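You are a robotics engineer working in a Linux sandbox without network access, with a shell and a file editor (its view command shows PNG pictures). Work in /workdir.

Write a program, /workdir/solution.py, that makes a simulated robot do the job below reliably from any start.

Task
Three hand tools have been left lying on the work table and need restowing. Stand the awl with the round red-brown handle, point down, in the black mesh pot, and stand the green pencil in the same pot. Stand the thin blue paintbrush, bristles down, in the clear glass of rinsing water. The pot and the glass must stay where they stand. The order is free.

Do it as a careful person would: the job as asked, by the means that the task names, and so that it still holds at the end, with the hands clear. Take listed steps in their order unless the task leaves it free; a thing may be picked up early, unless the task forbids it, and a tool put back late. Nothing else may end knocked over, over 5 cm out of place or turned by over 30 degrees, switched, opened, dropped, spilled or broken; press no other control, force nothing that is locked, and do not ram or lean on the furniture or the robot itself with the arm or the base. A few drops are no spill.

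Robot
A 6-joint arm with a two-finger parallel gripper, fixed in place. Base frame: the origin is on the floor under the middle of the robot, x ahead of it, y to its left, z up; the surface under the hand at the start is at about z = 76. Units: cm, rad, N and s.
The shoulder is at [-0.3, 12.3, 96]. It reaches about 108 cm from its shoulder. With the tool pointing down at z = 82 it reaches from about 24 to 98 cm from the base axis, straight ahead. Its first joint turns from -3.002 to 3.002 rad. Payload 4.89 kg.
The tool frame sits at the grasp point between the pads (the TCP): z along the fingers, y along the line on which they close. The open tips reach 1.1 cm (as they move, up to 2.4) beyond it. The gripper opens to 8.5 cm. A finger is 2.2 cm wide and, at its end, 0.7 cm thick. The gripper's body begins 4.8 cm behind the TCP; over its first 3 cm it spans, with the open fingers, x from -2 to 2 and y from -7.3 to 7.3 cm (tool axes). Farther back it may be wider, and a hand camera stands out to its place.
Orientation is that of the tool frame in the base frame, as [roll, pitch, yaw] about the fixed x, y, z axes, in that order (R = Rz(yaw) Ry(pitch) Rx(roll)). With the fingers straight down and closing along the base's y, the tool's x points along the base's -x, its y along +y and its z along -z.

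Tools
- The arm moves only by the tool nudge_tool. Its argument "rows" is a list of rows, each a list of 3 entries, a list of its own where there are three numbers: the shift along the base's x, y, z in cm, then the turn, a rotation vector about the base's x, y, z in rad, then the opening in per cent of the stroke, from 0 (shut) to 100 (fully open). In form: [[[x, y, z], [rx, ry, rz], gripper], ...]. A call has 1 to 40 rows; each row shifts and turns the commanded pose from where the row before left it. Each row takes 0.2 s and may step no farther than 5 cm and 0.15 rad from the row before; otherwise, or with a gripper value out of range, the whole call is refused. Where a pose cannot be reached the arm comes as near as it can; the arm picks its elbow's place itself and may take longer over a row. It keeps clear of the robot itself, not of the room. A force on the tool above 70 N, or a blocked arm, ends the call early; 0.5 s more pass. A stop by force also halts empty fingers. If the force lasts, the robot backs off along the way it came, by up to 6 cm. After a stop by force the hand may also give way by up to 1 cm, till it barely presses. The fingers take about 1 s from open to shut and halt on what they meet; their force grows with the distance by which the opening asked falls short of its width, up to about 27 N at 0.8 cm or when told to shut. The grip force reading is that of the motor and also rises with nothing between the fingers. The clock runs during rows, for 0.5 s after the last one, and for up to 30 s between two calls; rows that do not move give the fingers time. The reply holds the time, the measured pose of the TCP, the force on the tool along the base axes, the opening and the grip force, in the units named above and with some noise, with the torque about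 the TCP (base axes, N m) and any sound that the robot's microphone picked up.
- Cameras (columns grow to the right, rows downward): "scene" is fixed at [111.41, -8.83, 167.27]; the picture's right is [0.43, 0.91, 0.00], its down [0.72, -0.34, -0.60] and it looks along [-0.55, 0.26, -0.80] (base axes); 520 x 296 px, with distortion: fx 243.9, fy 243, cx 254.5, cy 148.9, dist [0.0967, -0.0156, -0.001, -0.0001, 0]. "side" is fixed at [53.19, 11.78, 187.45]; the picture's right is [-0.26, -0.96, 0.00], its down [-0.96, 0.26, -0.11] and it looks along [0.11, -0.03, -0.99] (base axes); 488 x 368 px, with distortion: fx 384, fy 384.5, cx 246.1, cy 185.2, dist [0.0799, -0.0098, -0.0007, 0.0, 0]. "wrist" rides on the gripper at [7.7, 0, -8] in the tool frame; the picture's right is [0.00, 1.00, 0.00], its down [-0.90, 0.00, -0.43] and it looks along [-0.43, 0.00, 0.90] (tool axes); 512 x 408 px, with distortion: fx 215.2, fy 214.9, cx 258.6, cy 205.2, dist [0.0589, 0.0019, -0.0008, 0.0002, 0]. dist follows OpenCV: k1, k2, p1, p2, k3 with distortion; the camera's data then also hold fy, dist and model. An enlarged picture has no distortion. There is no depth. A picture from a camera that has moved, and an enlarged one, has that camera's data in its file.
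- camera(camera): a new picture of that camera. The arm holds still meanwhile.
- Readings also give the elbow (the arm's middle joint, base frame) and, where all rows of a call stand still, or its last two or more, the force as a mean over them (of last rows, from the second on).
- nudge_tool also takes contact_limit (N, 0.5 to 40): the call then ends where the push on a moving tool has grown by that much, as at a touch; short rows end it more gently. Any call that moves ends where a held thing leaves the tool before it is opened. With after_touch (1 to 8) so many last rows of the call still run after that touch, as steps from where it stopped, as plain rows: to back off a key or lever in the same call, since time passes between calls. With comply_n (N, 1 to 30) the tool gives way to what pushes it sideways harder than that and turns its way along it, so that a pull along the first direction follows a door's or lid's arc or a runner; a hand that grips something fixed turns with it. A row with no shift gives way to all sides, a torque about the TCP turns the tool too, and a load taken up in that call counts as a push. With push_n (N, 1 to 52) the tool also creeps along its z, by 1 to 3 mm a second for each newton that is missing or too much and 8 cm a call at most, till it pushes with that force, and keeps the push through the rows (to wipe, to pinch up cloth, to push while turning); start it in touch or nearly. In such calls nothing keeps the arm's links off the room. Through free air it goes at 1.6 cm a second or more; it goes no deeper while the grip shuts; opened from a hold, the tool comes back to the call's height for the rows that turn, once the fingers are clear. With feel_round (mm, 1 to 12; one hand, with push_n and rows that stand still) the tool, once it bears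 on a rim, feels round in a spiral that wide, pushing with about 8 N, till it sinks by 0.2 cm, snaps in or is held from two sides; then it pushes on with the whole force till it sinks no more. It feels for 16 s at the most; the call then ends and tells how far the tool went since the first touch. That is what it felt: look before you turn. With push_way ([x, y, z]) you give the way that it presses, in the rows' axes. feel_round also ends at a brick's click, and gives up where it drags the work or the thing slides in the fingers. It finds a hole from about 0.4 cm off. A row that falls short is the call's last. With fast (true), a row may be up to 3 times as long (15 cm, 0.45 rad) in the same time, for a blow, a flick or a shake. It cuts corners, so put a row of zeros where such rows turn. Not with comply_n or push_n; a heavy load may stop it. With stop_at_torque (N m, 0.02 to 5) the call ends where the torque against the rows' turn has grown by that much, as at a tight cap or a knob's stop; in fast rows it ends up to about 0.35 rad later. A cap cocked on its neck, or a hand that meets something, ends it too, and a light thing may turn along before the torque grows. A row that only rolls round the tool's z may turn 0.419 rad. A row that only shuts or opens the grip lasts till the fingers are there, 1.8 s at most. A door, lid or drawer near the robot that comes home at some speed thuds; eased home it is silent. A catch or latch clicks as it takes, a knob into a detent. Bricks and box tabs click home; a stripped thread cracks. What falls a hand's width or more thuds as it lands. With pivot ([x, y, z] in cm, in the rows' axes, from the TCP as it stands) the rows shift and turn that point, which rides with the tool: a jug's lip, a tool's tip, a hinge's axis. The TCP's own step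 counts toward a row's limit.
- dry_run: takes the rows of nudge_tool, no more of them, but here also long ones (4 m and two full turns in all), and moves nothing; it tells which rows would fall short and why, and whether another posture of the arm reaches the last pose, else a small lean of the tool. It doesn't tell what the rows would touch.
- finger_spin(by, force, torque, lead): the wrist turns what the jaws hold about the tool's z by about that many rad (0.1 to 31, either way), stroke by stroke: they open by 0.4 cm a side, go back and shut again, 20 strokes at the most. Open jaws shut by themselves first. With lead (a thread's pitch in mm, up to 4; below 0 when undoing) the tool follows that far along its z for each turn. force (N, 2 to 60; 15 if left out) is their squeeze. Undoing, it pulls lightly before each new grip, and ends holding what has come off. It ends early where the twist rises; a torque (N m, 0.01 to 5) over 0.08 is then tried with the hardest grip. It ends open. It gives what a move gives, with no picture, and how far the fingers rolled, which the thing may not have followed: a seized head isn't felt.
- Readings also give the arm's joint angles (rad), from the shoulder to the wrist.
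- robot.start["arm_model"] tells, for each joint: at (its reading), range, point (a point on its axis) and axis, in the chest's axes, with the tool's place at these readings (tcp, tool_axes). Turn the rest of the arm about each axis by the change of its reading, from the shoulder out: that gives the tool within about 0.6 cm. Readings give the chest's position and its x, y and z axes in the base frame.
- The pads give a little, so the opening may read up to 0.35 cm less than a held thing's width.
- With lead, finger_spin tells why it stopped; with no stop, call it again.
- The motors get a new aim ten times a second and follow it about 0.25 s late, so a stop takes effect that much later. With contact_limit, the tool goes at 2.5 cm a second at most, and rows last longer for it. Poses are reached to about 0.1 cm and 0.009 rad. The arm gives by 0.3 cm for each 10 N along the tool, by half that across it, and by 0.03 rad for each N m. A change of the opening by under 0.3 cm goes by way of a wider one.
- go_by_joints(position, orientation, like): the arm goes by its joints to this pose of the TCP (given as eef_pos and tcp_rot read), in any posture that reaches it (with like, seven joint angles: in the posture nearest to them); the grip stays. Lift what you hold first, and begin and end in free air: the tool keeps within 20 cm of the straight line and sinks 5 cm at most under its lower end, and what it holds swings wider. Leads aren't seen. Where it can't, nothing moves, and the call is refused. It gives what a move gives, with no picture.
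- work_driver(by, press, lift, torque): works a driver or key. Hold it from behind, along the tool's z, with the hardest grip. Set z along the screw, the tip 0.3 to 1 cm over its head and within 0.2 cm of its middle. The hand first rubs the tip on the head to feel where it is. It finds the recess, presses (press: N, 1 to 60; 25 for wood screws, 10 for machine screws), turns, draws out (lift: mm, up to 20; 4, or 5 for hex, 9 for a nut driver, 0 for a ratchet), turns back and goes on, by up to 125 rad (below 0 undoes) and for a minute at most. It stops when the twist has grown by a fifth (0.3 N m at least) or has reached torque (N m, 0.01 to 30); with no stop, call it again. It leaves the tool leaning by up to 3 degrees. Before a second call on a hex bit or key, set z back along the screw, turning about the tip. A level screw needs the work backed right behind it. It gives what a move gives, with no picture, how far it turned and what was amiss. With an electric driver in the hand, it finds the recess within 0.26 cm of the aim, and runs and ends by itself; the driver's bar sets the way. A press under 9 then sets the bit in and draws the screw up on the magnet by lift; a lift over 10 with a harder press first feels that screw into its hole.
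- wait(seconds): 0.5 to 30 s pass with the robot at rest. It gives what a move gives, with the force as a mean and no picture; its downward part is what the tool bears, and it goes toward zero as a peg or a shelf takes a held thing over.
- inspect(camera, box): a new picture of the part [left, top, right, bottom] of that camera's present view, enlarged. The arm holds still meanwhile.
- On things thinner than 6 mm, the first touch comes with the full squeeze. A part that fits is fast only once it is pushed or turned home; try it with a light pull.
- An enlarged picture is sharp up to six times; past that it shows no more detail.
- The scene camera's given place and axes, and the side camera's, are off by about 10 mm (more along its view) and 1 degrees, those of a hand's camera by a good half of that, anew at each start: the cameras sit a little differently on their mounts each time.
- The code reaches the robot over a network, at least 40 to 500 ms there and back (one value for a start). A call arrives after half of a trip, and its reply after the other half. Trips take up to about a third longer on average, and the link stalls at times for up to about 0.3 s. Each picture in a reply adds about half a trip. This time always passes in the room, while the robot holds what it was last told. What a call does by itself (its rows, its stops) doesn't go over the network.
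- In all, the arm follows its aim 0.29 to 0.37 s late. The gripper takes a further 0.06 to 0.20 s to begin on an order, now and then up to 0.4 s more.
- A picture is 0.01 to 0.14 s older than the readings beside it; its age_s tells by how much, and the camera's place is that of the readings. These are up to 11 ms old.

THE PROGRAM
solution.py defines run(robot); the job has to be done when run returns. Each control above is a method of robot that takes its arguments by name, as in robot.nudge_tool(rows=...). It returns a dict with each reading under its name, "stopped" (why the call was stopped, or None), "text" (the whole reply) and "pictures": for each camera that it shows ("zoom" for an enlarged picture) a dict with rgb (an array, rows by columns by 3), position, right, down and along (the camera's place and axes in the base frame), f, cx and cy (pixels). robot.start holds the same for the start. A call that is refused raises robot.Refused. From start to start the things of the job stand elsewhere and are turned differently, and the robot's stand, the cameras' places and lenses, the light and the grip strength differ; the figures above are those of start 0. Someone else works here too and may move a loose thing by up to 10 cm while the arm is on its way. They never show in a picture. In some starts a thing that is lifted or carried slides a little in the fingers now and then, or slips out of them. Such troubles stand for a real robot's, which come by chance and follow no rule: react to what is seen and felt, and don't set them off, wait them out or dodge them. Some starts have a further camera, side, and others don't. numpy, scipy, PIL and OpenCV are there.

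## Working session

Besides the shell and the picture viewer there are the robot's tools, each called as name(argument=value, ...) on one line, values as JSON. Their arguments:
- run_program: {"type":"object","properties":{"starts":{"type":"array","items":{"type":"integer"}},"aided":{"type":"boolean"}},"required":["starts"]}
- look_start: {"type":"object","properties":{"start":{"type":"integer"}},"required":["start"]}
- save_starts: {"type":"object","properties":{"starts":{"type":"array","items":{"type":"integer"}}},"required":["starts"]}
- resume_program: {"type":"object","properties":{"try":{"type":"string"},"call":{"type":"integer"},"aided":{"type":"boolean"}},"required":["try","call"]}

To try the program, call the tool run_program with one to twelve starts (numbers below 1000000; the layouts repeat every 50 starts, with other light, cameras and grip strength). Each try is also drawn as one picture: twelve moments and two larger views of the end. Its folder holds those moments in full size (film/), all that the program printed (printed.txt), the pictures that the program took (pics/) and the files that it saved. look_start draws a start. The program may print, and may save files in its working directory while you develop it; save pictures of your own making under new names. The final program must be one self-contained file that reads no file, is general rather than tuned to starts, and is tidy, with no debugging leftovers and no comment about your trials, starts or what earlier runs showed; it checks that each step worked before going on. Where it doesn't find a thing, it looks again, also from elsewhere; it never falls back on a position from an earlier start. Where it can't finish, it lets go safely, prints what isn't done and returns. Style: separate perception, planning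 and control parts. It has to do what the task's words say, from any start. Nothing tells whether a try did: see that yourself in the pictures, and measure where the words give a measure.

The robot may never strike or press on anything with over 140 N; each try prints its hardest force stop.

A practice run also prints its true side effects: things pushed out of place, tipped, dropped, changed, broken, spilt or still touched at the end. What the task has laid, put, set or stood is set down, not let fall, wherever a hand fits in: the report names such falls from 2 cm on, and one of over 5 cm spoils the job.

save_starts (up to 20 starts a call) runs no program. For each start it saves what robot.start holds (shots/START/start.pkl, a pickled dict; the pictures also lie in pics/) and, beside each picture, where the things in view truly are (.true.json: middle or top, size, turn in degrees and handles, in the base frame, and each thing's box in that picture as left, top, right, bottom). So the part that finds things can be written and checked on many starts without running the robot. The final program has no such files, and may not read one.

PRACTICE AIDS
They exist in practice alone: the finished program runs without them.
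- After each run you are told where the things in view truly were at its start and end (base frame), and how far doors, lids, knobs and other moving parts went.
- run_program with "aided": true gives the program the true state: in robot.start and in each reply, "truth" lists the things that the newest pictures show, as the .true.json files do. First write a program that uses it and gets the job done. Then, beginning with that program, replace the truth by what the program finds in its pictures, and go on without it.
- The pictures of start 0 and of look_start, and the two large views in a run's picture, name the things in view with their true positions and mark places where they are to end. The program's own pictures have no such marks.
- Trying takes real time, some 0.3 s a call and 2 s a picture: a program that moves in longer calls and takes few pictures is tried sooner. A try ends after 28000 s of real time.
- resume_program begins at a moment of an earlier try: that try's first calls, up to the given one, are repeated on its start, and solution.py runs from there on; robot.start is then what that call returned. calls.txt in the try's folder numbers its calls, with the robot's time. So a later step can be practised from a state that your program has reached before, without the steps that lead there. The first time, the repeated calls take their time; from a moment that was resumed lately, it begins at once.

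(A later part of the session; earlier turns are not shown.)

```bash
cd /workdir; ls -R runs/002_start0 | head -70; cut -c1-900 runs/002_start0/printed.txt | head -50; cat runs/002_start0/calls.txt | cut -c1-200
```

```text
runs/002_start0:
calls.txt
film
film.png
log.pkl
pics
printed.txt
solution.py

runs/002_start0/film:
00_0s.png
01_0s.png
02_6s.png
03_6s.png
04_6s.png
05_11s.png
06_11s.png
07_15s.png
08_15s.png
09_15s.png
10_16s.png
11_16s.png

runs/002_start0/pics:
000_scene.json
000_scene.png
000_side.json
000_side.png
000_wrist.json
000_wrist.png
002_wrist.json
002_wrist.png
003_zoom.json
003_zoom.png
006_wrist.json
006_wrist.png
007_zoom.json
007_zoom.png
009_wrist.json
009_wrist.png
010_zoom.json
010_zoom.png
013_wrist.json
013_wrist.png
014_zoom.json
014_zoom.png
016_wrist.json
016_wrist.png
017_zoom.json
017_zoom.png
018_scene.json
018_scene.png
[{'name': 'awl', 'centre': [87.3, 28.0, 77.1], 'size': [16.7, 3.4, 3.3], 'yaw': -60.0, 'tilt': 6, 'foot_top_z': [74.6, 79.6]}, {'name': 'tool pot', 'centre': [42.6, 33.4, 80.9], 'size': [8.0, 8.0, 9.8], 'yaw': 168.0, 'tilt': 0, 'foot_top_z': [76.0, 85.8]}, {'name': 'art brush', 'centre': [66.2, 12.3, 76.5], 'size': [22.5, 0.9, 1.0], 'yaw': 151.0, 'tilt': 0, 'foot_top_z': [76.0, 77.0]}, {'name': 'rinsing glass', 'centre': [84.3, -8.2, 80.6], 'size': [8.0, 7.8, 9.2], 'yaw': 176.0, 'tilt': 0, 'foot_top_z': [76.0, 85.2]}, {'name': 'pencil', 'centre': [58.5, -3.1, 76.4], 'size': [17.2, 0.8, 0.8], 'yaw': -68.0, 'tilt': 0, 'foot_top_z': [76.0, 76.8]}]
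go [36.6 33.4 97. ] [36.63, 33.51, 97.02] None []
taken
dict_keys(['stopped', 'text', 'taken', 'truth', 'pictures'])
2.58 times; it has an f, cx and cy of its own {'position': array([ 28.89,  33.4 , 105.07]), 'right': array([-3.e-04,  1.e+00,  4.e-04]), 'down': array([0.9033, 0.    , 0.4289]), 'along': array([ 4.289e-01,  5.000e-04, -9.033e-01]), 'f': 554.9, 'cx': 257.5, 'cy': 167.2, 'age_s': 0.033, 'rgb': (410, 512, 3)}
go [52.5 -3.1 97. ] [52.55, -3.22, 96.86] None []
taken
dict_keys(['stopped', 'text', 'taken', 'truth', 'pictures'])
2.58 times; it has an f, cx and cy of its own {'position': array([ 44.84,  -3.2 , 104.92]), 'right': array([ 1.e-04,  1.e+00, -1.e-04]), 'down': array([0.9034, 0.    , 0.4289]), 'along': array([ 4.289e-01, -2.000e-04, -9.034e-01]), 'f': 554.6, 'cx': 254.9, 'cy': 205.0, 'age_s': 0.02, 'rgb': (410, 512, 3)}
go [60.2 12.3 97. ] [60.22, 12.43, 97.13] None []
taken
dict_keys(['stopped', 'text', 'taken', 'truth', 'pictures'])
2.58 times; it has an f, cx and cy of its own {'position': array([ 52.5 ,  12.35, 105.2 ]), 'right': array([0.e+00, 1.e+00, 3.e-04]), 'down': array([ 9.034e-01, -2.000e-04,  4.288e-01]), 'along': array([ 4.288e-01,  3.000e-04, -9.034e-01]), 'f': 554.6, 'cx': 257.5, 'cy': 205.0, 'age_s': 0.038, 'rgb': (410, 512, 3)}
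go [78.3 -8.2 97. ] [78.25, -8.46, 97.14] None []
taken
dict_keys(['stopped', 'text', 'taken', 'truth', 'pictures'])
2.58 times; it has an f, cx and cy of its own {'position': array([ 70.53,  -8.46, 105.24]), 'right': array([-4.e-04,  1.e+00,  0.e+00]), 'down': array([9.036e-01, 3.000e-04, 4.285e-01]), 'along': array([ 4.285e-01,  2.000e-04, -9.036e-01]), 'f': 554.9, 'cx': 252.4, 'cy': 169.7, 'age_s': 0.043, 'rgb': (410, 512, 3)}
go [81.3 28.  97. ] [81.18, 28.19, 96.9] None []
taken
dict_keys(['stopped', 'text', 'taken', 'truth', 'pictures'])
2.58 times; it has an f, cx and cy of its own {'position': array([ 73.57,  28.11, 104.91]), 'right': array([-3.e-04,  1.e+00, -1.e-04]), 'down': array([9.036e-01, 3.000e-04, 4.284e-01]), 'along': array([ 4.284e-01,  1.000e-04, -9.036e-01]), 'f': 554.6, 'cx': 260.1, 'cy': 197.5, 'age_s': 0.031, 'rgb': (410, 512, 3)}
{'stopped': None, 'text': 'would fall short: row 1 (row 1: joint 3 at its end (1 is at the shoulder); short by 20.9 cm and 0.0 rad; no clear posture reaches the last pose from here)', 'would fall short': 'row 1 (row 1: joint 3 at its end (1 is at the shoulder); short by 20.9 cm and 0.0 rad; no clear posture reaches the last pose from here)', 'truth': [{'name': 'awl', 'centre': [87.3, 28.0, 77.1], 'size': [16.7, 3.4, 3.3], 'yaw': -60.0, 'tilt': 6, 'foot_top_z': [74.6, 79.6]}, {'name': 'tool pot', 'centre': [42.6, 33.4, 80.9], 'size': [8.0, 8.0, 9.8], 'yaw': 168.0, 'tilt': 0, 'foot_top_z': [76.0, 85.8]}, {'name': 'art brush', 'centre': [66.2, 12.3, 76.5], 'size': [22.5, 0.9, 1.0], 'yaw': 151.0, 'tilt': 0, 'foot_top_z': [76.0, 77.0]}, {'name': 'rinsing glass', 'centre': [84.3, -8.2, 80.6], 'size': [8.0, 7.8, 9.2], 'yaw': 176.0, 'tilt': 0, 'foot_top_z': [76.0, 85.2]}, {'name': 'pencil', 'cen
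1 2.0 s nudge_tool
2 2.2 s camera
3 2.5 s inspect
4 5.6 s nudge_tool
5 5.8 s camera
6 6.1 s inspect
7 8.2 s nudge_tool
8 8.4 s camera
9 8.7 s inspect
10 11.0 s nudge_tool
11 11.2 s camera
12 11.5 s inspect
13 14.4 s nudge_tool
14 14.6 s camera
15 14.9 s inspect
16 15.2 s camera
17 15.5 s dry_run
```

View /workdir/runs/002_start0/film.png

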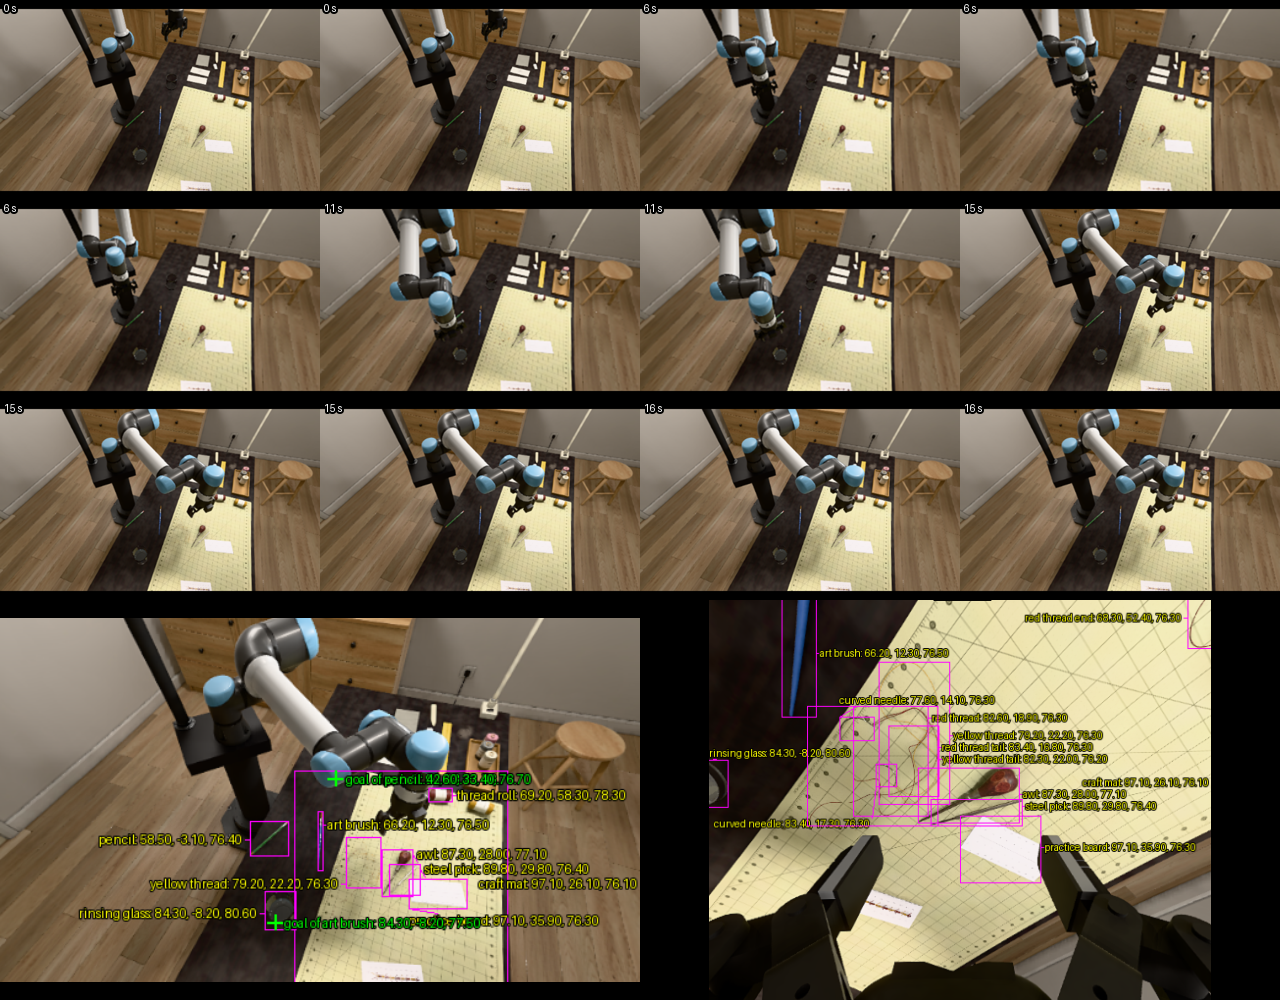

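```bash
cd /workdir; cat > dev/tile.py <<'E'
import sys,cv2,numpy as np,os
out=sys.argv[1]; n=int(sys.argv[2]); sc=float(sys.argv[3]); ims=[]
for f in sys.argv[4:]:
    im=cv2.imread(f)
    if sc!=1: im=cv2.resize(im,None,fx=sc,fy=sc,interpolation=cv2.INTER_AREA if sc<1 else cv2.INTER_CUBIC)
    cv2.putText(im,os.path.basename(f)[:-4],(5,16),0,0.5,(0,255,255),1); ims.append(im)
H=max(i.shape[0] for i in ims);W=max(i.shape[1] for i in ims)
ims=[np.pad(i,((0,H-i.shape[0]),(0,W-i.shape[1]),(0,0))) for i in ims]
while len(ims)%n: ims.append(ims[0]*0)
cv2.imwrite(out,np.vstack([np.hstack(ims[i:i+n]) for i in range(0,len(ims),n)]))
E
P=runs/002_start0/pics; python3 dev/tile.py dev/m1.png 3 1 $P/003_zoom.png $P/007_zoom.png $P/010_zoom.png $P/014_zoom.png $P/017_zoom.png $P/002_wrist.png $P/006_wrist.png $P/009_wrist.png $P/013_wrist.png
```

```text
(no output)
```

View /workdir/dev/m1.png

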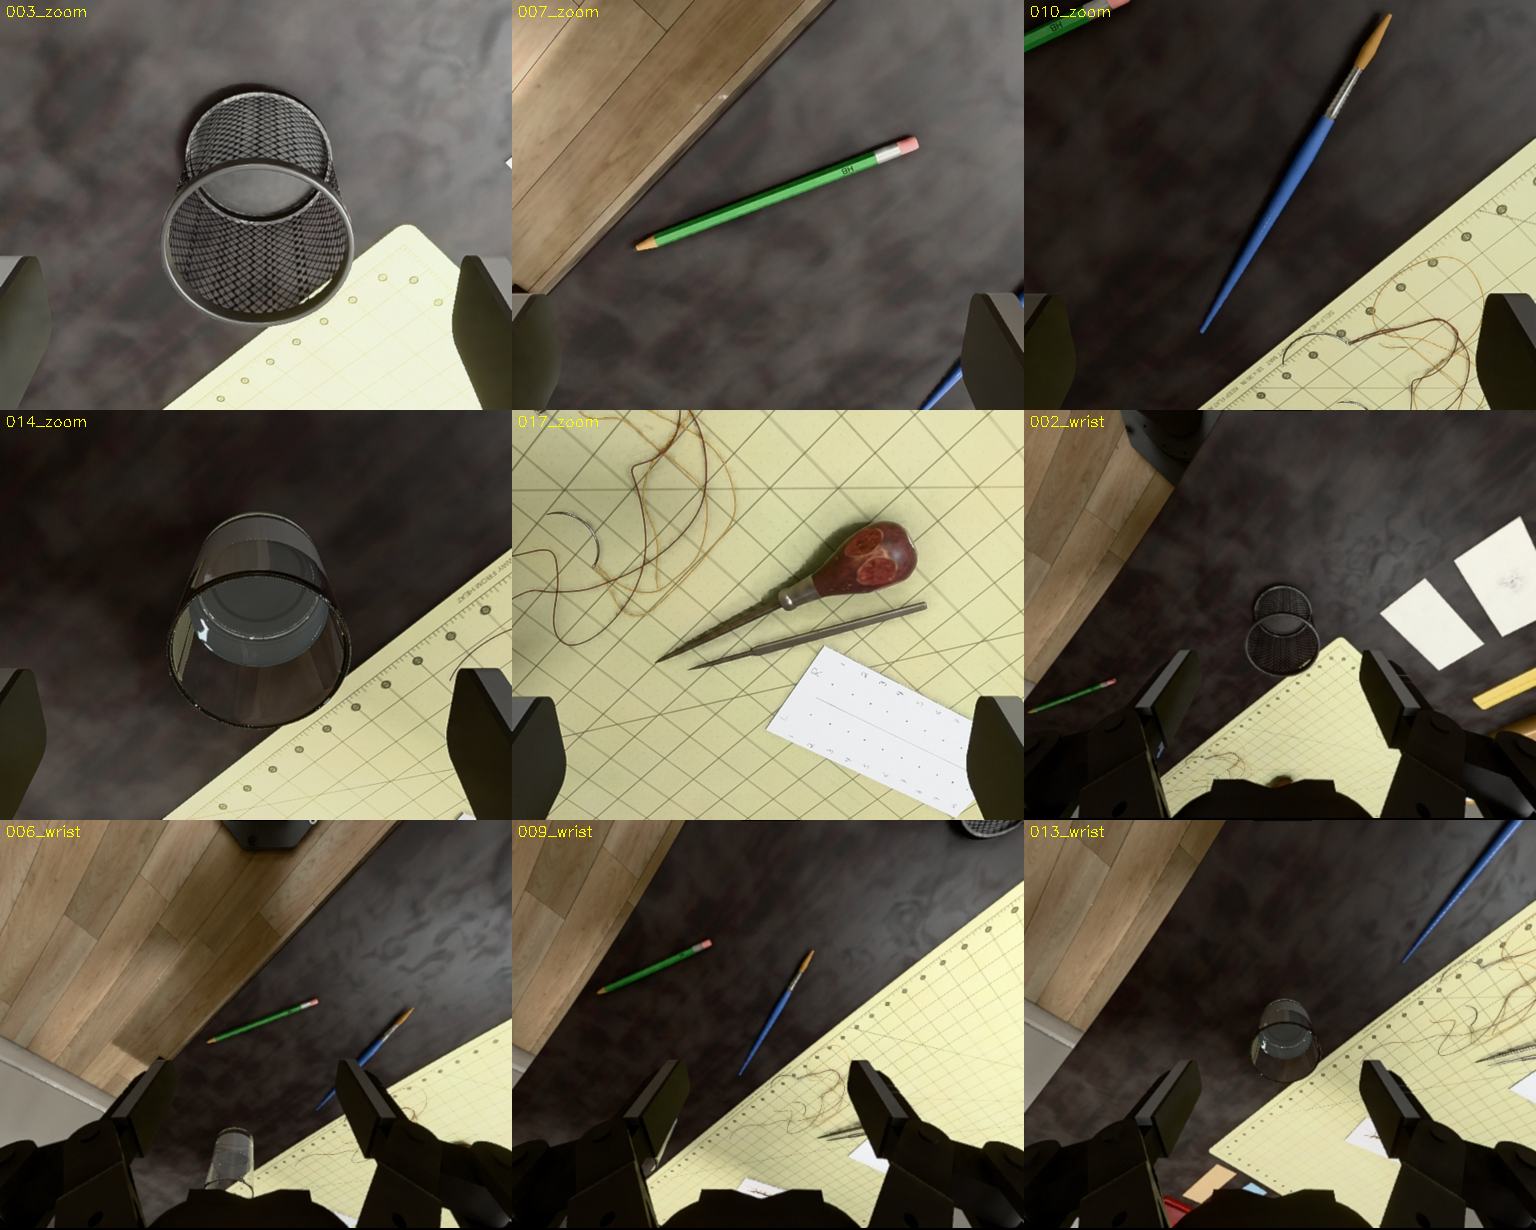

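```bash
cd /workdir; cat > dev/base.py <<'E'
import numpy as np, pickle
from scipy.spatial.transform import Rotation as R

def pose(r): return np.array(r['eef_pos']), R.from_euler('xyz', r['tcp_rot'])
class A:
    def __init__(s, robot):
        s.robot=robot; s.r=robot.start; s.g=100; s.log=[]; s.p,s.R=pose(s.r)
    def go(s,p,rot=None,step=4,**kw):
        rot=s.R if rot is None else rot
        dp=np.array(p)-s.p; dr=(rot*s.R.inv()).as_rotvec()
        n=int(max(1,np.ceil(np.linalg.norm(dp)/step),np.ceil(np.linalg.norm(dr)/0.14)))
        s.r=s.robot.nudge_tool(rows=[[list(dp/n),list(dr/n),s.g]]*n,**kw)
        s.p,s.R=np.array(p,float),rot
        if s.r['stopped']: s.p,s.R=pose(s.r)
        print('go',np.round(p,2),s.r['eef_pos'],np.round((pose(s.r)[1]*rot.inv()).as_rotvec(),3),s.r['contact_force'],s.r['width'],s.r['stopped'])
    def grip(s,g):
        s.g=g; s.r=s.robot.nudge_tool(rows=[[[0,0,0],[0,0,0],g]]); print('grip',g,s.r['width'],s.r['gripper_force'],s.r['time'])
    def pic(s,c='wrist'):
        r=s.robot.camera(camera=c); r['state']=s.r; s.log.append(r); return r
    def zoom(s,box,c='wrist'):
        r=s.robot.inspect(camera=c,box=box); r['state']=s.r; s.log.append(r); return r
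    def zoomat(s,c,pt,h):
        p=s.robot.start['pictures'][c]; v=np.array(pt)-p['position']
        u=p['cx']+p['f']*v@p['right']/(v@p['along']); w=p['cy']+p['f']*v@p['down']/(v@p['along'])
        return s.zoom([int(u-h),int(w-h*.6),int(u+h),int(w+h*.6)],c)
def down(yaw,tilt=0):
    x=np.array([np.cos(yaw),np.sin(yaw),0]); z=np.array([0,0,-1.])
    x,z=np.cos(tilt)*x-np.sin(tilt)*z, np.cos(tilt)*z+np.sin(tilt)*x
    return R.from_matrix(np.c_[x,np.cross(z,x),z])
E
cat dev/base.py > solution.py; cat >> solution.py <<'E'
def run(robot):
    a=A(robot)
    a.go([62,25,100],down(np.pi)); a.grip(35)
    a.zoomat('scene',[62,25,110],70); a.zoomat('side',[62,25,110],100)
    a.go([62,25,100],down(np.pi*0.5,np.radians(70)))
    a.zoomat('scene',[62,17,103],70); a.zoomat('side',[62,17,103],100)
    a.go([62,25,100],down(np.pi*0.5,np.radians(0)))
    a.zoomat('scene',[62,25,110],70)
    for yaw,tilt,g in [(np.pi,0,35),(np.pi,0,0),(np.pi,0,60),(np.pi,45,35),(np.pi,25,35),(np.pi/2,45,35)]:
        a.go([52,18,84],down(yaw,np.radians(tilt))); a.grip(g)
        a.go([52,18,79.5])
        a.go([52,18,77],step=0.25,contact_limit=3); print(a.r['text'])
        a.r=robot.wait(seconds=0.5); print(a.r['eef_pos'],a.r['contact_force'])
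        if tilt==45: a.pic()
        a.go([52,18,84])
    a.go([52,18,95]); a.grip(0); a.pic()
    for i in range(4):
        a.r=robot.wait(seconds=0.5); print(a.r['eef_pos'],a.r['tcp_rot'],a.r['contact_force'],a.r['ft_torque'],a.r['width'],a.r['joint angles'])
    pickle.dump(a.log,open('log.pkl','wb'))
E
```

```text
(no output)
```

run_program(starts=[0])

```text
start 0: the program ran to its end; ended at 73 s after 54 calls; force stops 0; side effects: none; picture: runs/003_start0/film.png
truly, at the start (base frame, cm): awl middle [87.3, 28.0, 77.1], turned -60.0 degrees; tool pot middle [42.6, 33.4, 80.9], turned 168.0 degrees; art brush middle [66.2, 12.3, 76.5], turned 151.0 degrees; rinsing glass middle [84.3, -8.2, 80.6], turned 176.0 degrees; pencil middle [58.5, -3.1, 76.4], turned -68.0 degrees
truly, at the end (base frame, cm): awl middle [87.3, 28.0, 77.1], turned -60.0 degrees; tool pot middle [42.6, 33.4, 80.9], turned 168.0 degrees; art brush middle [60.3, 13.2, 76.5], turned 154.0 degrees; rinsing glass middle [84.3, -8.2, 80.6], turned 176.0 degrees; pencil middle [58.5, -3.1, 76.4], turned -68.0 degrees; curved needle middle [77.6, 14.1, 76.3], turned 129.0 degrees; yellow thread middle [79.2, 22.2, 76.3]; yellow thread tail middle [82.3, 22.0, 76.2]; red thread middle [82.6, 18.9, 76.3]; curved needle middle [83.4, 17.3, 76.3], turned 51.0 degrees; red thread tail middle [83.4, 16.8, 76.3]; red thread end middle [68.3, 52.4, 76.3]; blank board middle [45.6, 55.5, 76.1], turned 47.0 degrees; steel pick middle [89.8, 29.8, 76.4], turned -73.0 degrees
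w lies on the row's line, as far along as the tool got
time: 52.3
eef_pos: [51.97, 18.04, 78.61]
tcp_rot: [-3.14, -0.438, 3.142]
contact_force: [0.1, -1.0, 0.2]
ft_torque: [0.04, 0.01, 0.04]
width: 2.95
gripper_force: 0.0
joint angles: [0.082, 0.522, 0.0, 1.85, 1.934, 1.538, 0.075]
elbow: [27.19, 2.29, 132.8]
joints allow a turn about the tool's z of: [2.967, -3.142]
chest position: [-0.0, -0.01, 96.0]
chest axes: [[1.0, 0.0, 0.0], [0.0, 1.0, 0.0], [0.0, 0.0, 1.0]]
stopped in row 6: the force on the tool changed by as much as was asked; the commanded pose now lies on the row's line, as far along as the tool got
[51.97, 18.04, 78.61] [0.4, 0.6, 0.4]
go [52 18 84] [52.05, 17.99, 84.01] [-0.    -0.003 -0.001] [-0.3, 0.1, -0.3] 2.95 None
go [52 18 84] [52.08, 17.93, 84.03] [0.005 0.004 0.004] [0.1, -1.1, -0.9] 2.95 None
grip 35 2.95 0.2 58.9
go [52.  18.  79.5] [52.09, 17.94, 79.5] [0.007 0.005 0.005] [0.6, 0.3, -0.9] 2.95 None
go [52 18 77] [52.12, 17.93, 78.43] [0.007 0.004 0.004] [-0.3, -0.6, 1.8] 2.95 stopped in row 6: the force on the tool changed by as much as was asked; the commanded pose now lies on the row's line, as far along as the tool got
time: 62.1
eef_pos: [52.12, 17.93, 78.43]
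tcp_rot: [-3.136, -0.792, 1.571]
contact_force: [-0.3, -0.6, 1.8]
ft_torque: [0.01, -0.02, 0.0]
width: 2.95
gripper_force: 0.0
joint angles: [-0.279, 0.461, 0.0, 2.267, 2.449, 0.82, 1.18]
elbow: [24.45, -4.43, 134.21]
joints allow a turn about the tool's z of: [1.745, -4.189]
chest position: [-0.0, -0.01, 96.0]
chest axes: [[1.0, 0.0, 0.0], [0.0, 1.0, 0.0], [0.0, 0.0, 1.0]]
stopped in row 6: the force on the tool changed by as much as was asked; the commanded pose now lies on the row's line, as far along as the tool got
[52.12, 17.93, 78.43] [0.9, 0.6, 0.1]
go [52 18 84] [51.93, 18.09, 83.94] [-0.001  0.    -0.002] [1.4, -0.3, -0.2] 2.95 None
go [52 18 95] [52.0, 18.15, 94.99] [-0.003 -0.001 -0.001] [0.2, -0.5, 0.2] 2.95 None
grip 0 0.02 22.0 68.0
[51.99, 18.14, 94.99] [-3.14, -0.787, 1.569] [0.7, -0.5, -0.4] [0.01, 0.0, 0.03] 0.02 [-0.274, 0.073, 0.0, 2.145, 1.951, 0.82, 1.192]
[51.99, 18.14, 95.0] [-3.14, -0.787, 1.571] [-0.4, 0.1, 0.1] [0.01, 0.01, 0.0] 0.02 [-0.274, 0.073, 0.0, 2.145, 1.951, 0.82, 1.192]
[51.99, 18.14, 94.99] [-3.14, -0.787, 1.569] [-0.6, -0.5, 1.1] [0.04, 0.01, -0.03] 0.02 [-0.274, 0.073, 0.0, 2.145, 1.951, 0.82, 1.192]
[51.99, 18.14, 94.99] [-3.14, -0.787, 1.569] [0.3, 0.4, 0.2] [0.0, 0.01, 0.01] 0.02 [-0.274, 0.073, 0.0, 2.145, 1.951, 0.82, 1.192]
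```

```bash
cd /workdir; grep -E "^(go|grip |\[)" runs/003_start0/printed.txt | cut -c1-130|head -42; python3 dev/tile.py dev/m1.png 3 1 runs/003_start0/pics/*zoom.png $(ls runs/003_start0/pics/*wrist.png | tail -3)
```

```text
go [ 62  25 100] [62.15, 25.15, 100.04] [0.001 0.003 0.   ] [1.2, -0.7, 0.3] 8.52 None
grip 35 2.95 0.1 4.2
go [ 62  25 100] [61.92, 25.01, 100.01] [0.003 0.001 0.002] [0.8, 0.0, -0.4] 2.95 None
go [ 62  25 100] [62.01, 24.94, 100.07] [0.004 0.002 0.   ] [-0.3, -0.3, -0.6] 2.95 None
go [52 18 84] [52.0, 18.04, 84.08] [0.002 0.    0.   ] [-0.4, 0.1, -0.3] 2.95 None
grip 35 2.95 0.0 16.0
go [52.  18.  79.5] [51.97, 17.95, 79.44] [-0.001  0.002 -0.002] [0.0, 0.3, 0.2] 2.95 None
go [52 18 77] [51.99, 18.03, 78.83] [-0.001  0.002 -0.002] [-0.1, -0.2, -0.3] 2.95 stopped in row 4: the force on the tool changed
[52.0, 18.03, 78.85] [0.1, 0.3, -0.4]
go [52 18 84] [52.04, 17.97, 84.11] [ 0.002 -0.002 -0.   ] [-0.2, -0.5, 0.3] 2.95 None
go [52 18 84] [52.05, 17.98, 84.09] [-0.001  0.002 -0.002] [0.2, 0.2, 0.1] 2.95 None
grip 0 0.0 21.8 23.6
go [52.  18.  79.5] [52.14, 18.11, 79.65] [-0.001  0.002 -0.002] [-0.5, 0.2, -0.4] 0.0 None
go [52 18 77] [52.12, 17.99, 79.03] [-0.001  0.002 -0.002] [0.0, 0.0, -0.2] 0.0 stopped in row 4: the force on the tool changed by
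[52.12, 18.0, 79.03] [0.9, 0.1, 0.2]
go [52 18 84] [51.78, 17.9, 84.02] [ 0.002 -0.002 -0.   ] [0.1, 0.1, 0.1] 0.0 None
go [52 18 84] [51.82, 17.98, 83.99] [-0.004 -0.007  0.008] [0.2, 1.3, 0.9] 0.0 None
grip 60 5.1 0.0 31.6
go [52.  18.  79.5] [51.82, 17.97, 79.55] [-0.004 -0.005  0.007] [0.3, -0.5, -0.5] 5.1 None
go [52 18 77] [51.8, 18.02, 78.1] [-0.002 -0.005  0.007] [-0.5, 0.0, 0.7] 5.1 stopped in row 7: the force on the tool changed by a
[51.8, 18.02, 78.1] [-1.0, -0.2, 0.8]
go [52 18 84] [51.93, 18.06, 83.95] [-0.002 -0.004 -0.   ] [0.7, 0.0, 0.0] 5.1 None
go [52 18 84] [52.05, 18.0, 84.02] [ 0.003 -0.003 -0.008] [-0.2, 1.1, -0.6] 5.1 None
grip 35 2.95 0.0 40.8
go [52.  18.  79.5] [52.02, 18.14, 79.47] [ 0.003 -0.    -0.008] [0.7, 0.3, 0.7] 2.95 None
go [52 18 77] [52.08, 18.01, 78.46] [ 0.003 -0.    -0.008] [0.6, 0.1, 0.5] 2.95 stopped in row 7: the force on the tool changed by
[52.08, 18.01, 78.47] [-0.6, -0.3, 0.4]
go [52 18 84] [51.99, 17.94, 84.0] [-0.    -0.003 -0.   ] [0.6, -0.3, 0.0] 2.95 None
go [52 18 84] [51.97, 17.98, 83.95] [-0.005  0.004  0.002] [-0.2, 0.4, 0.8] 2.95 None
grip 35 2.95 0.2 49.2
go [52.  18.  79.5] [51.88, 17.95, 79.47] [-0.001  0.002  0.001] [-0.8, 1.1, 0.4] 2.95 None
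go [52 18 77] [51.97, 18.04, 78.61] [-0.001  0.002  0.001] [0.1, -1.0, 0.2] 2.95 stopped in row 6: the force on the tool changed b
[51.97, 18.04, 78.61] [0.4, 0.6, 0.4]
go [52 18 84] [52.05, 17.99, 84.01] [-0.    -0.003 -0.001] [-0.3, 0.1, -0.3] 2.95 None
go [52 18 84] [52.08, 17.93, 84.03] [0.005 0.004 0.004] [0.1, -1.1, -0.9] 2.95 None
grip 35 2.95 0.2 58.9
go [52.  18.  79.5] [52.09, 17.94, 79.5] [0.007 0.005 0.005] [0.6, 0.3, -0.9] 2.95 None
go [52 18 77] [52.12, 17.93, 78.43] [0.007 0.004 0.004] [-0.3, -0.6, 1.8] 2.95 stopped in row 6: the force on the tool changed by 
[52.12, 17.93, 78.43] [0.9, 0.6, 0.1]
go [52 18 84] [51.93, 18.09, 83.94] [-0.001  0.    -0.002] [1.4, -0.3, -0.2] 2.95 None
go [52 18 95] [52.0, 18.15, 94.99] [-0.003 -0.001 -0.001] [0.2, -0.5, 0.2] 2.95 None
grip 0 0.02 22.0 68.0
```

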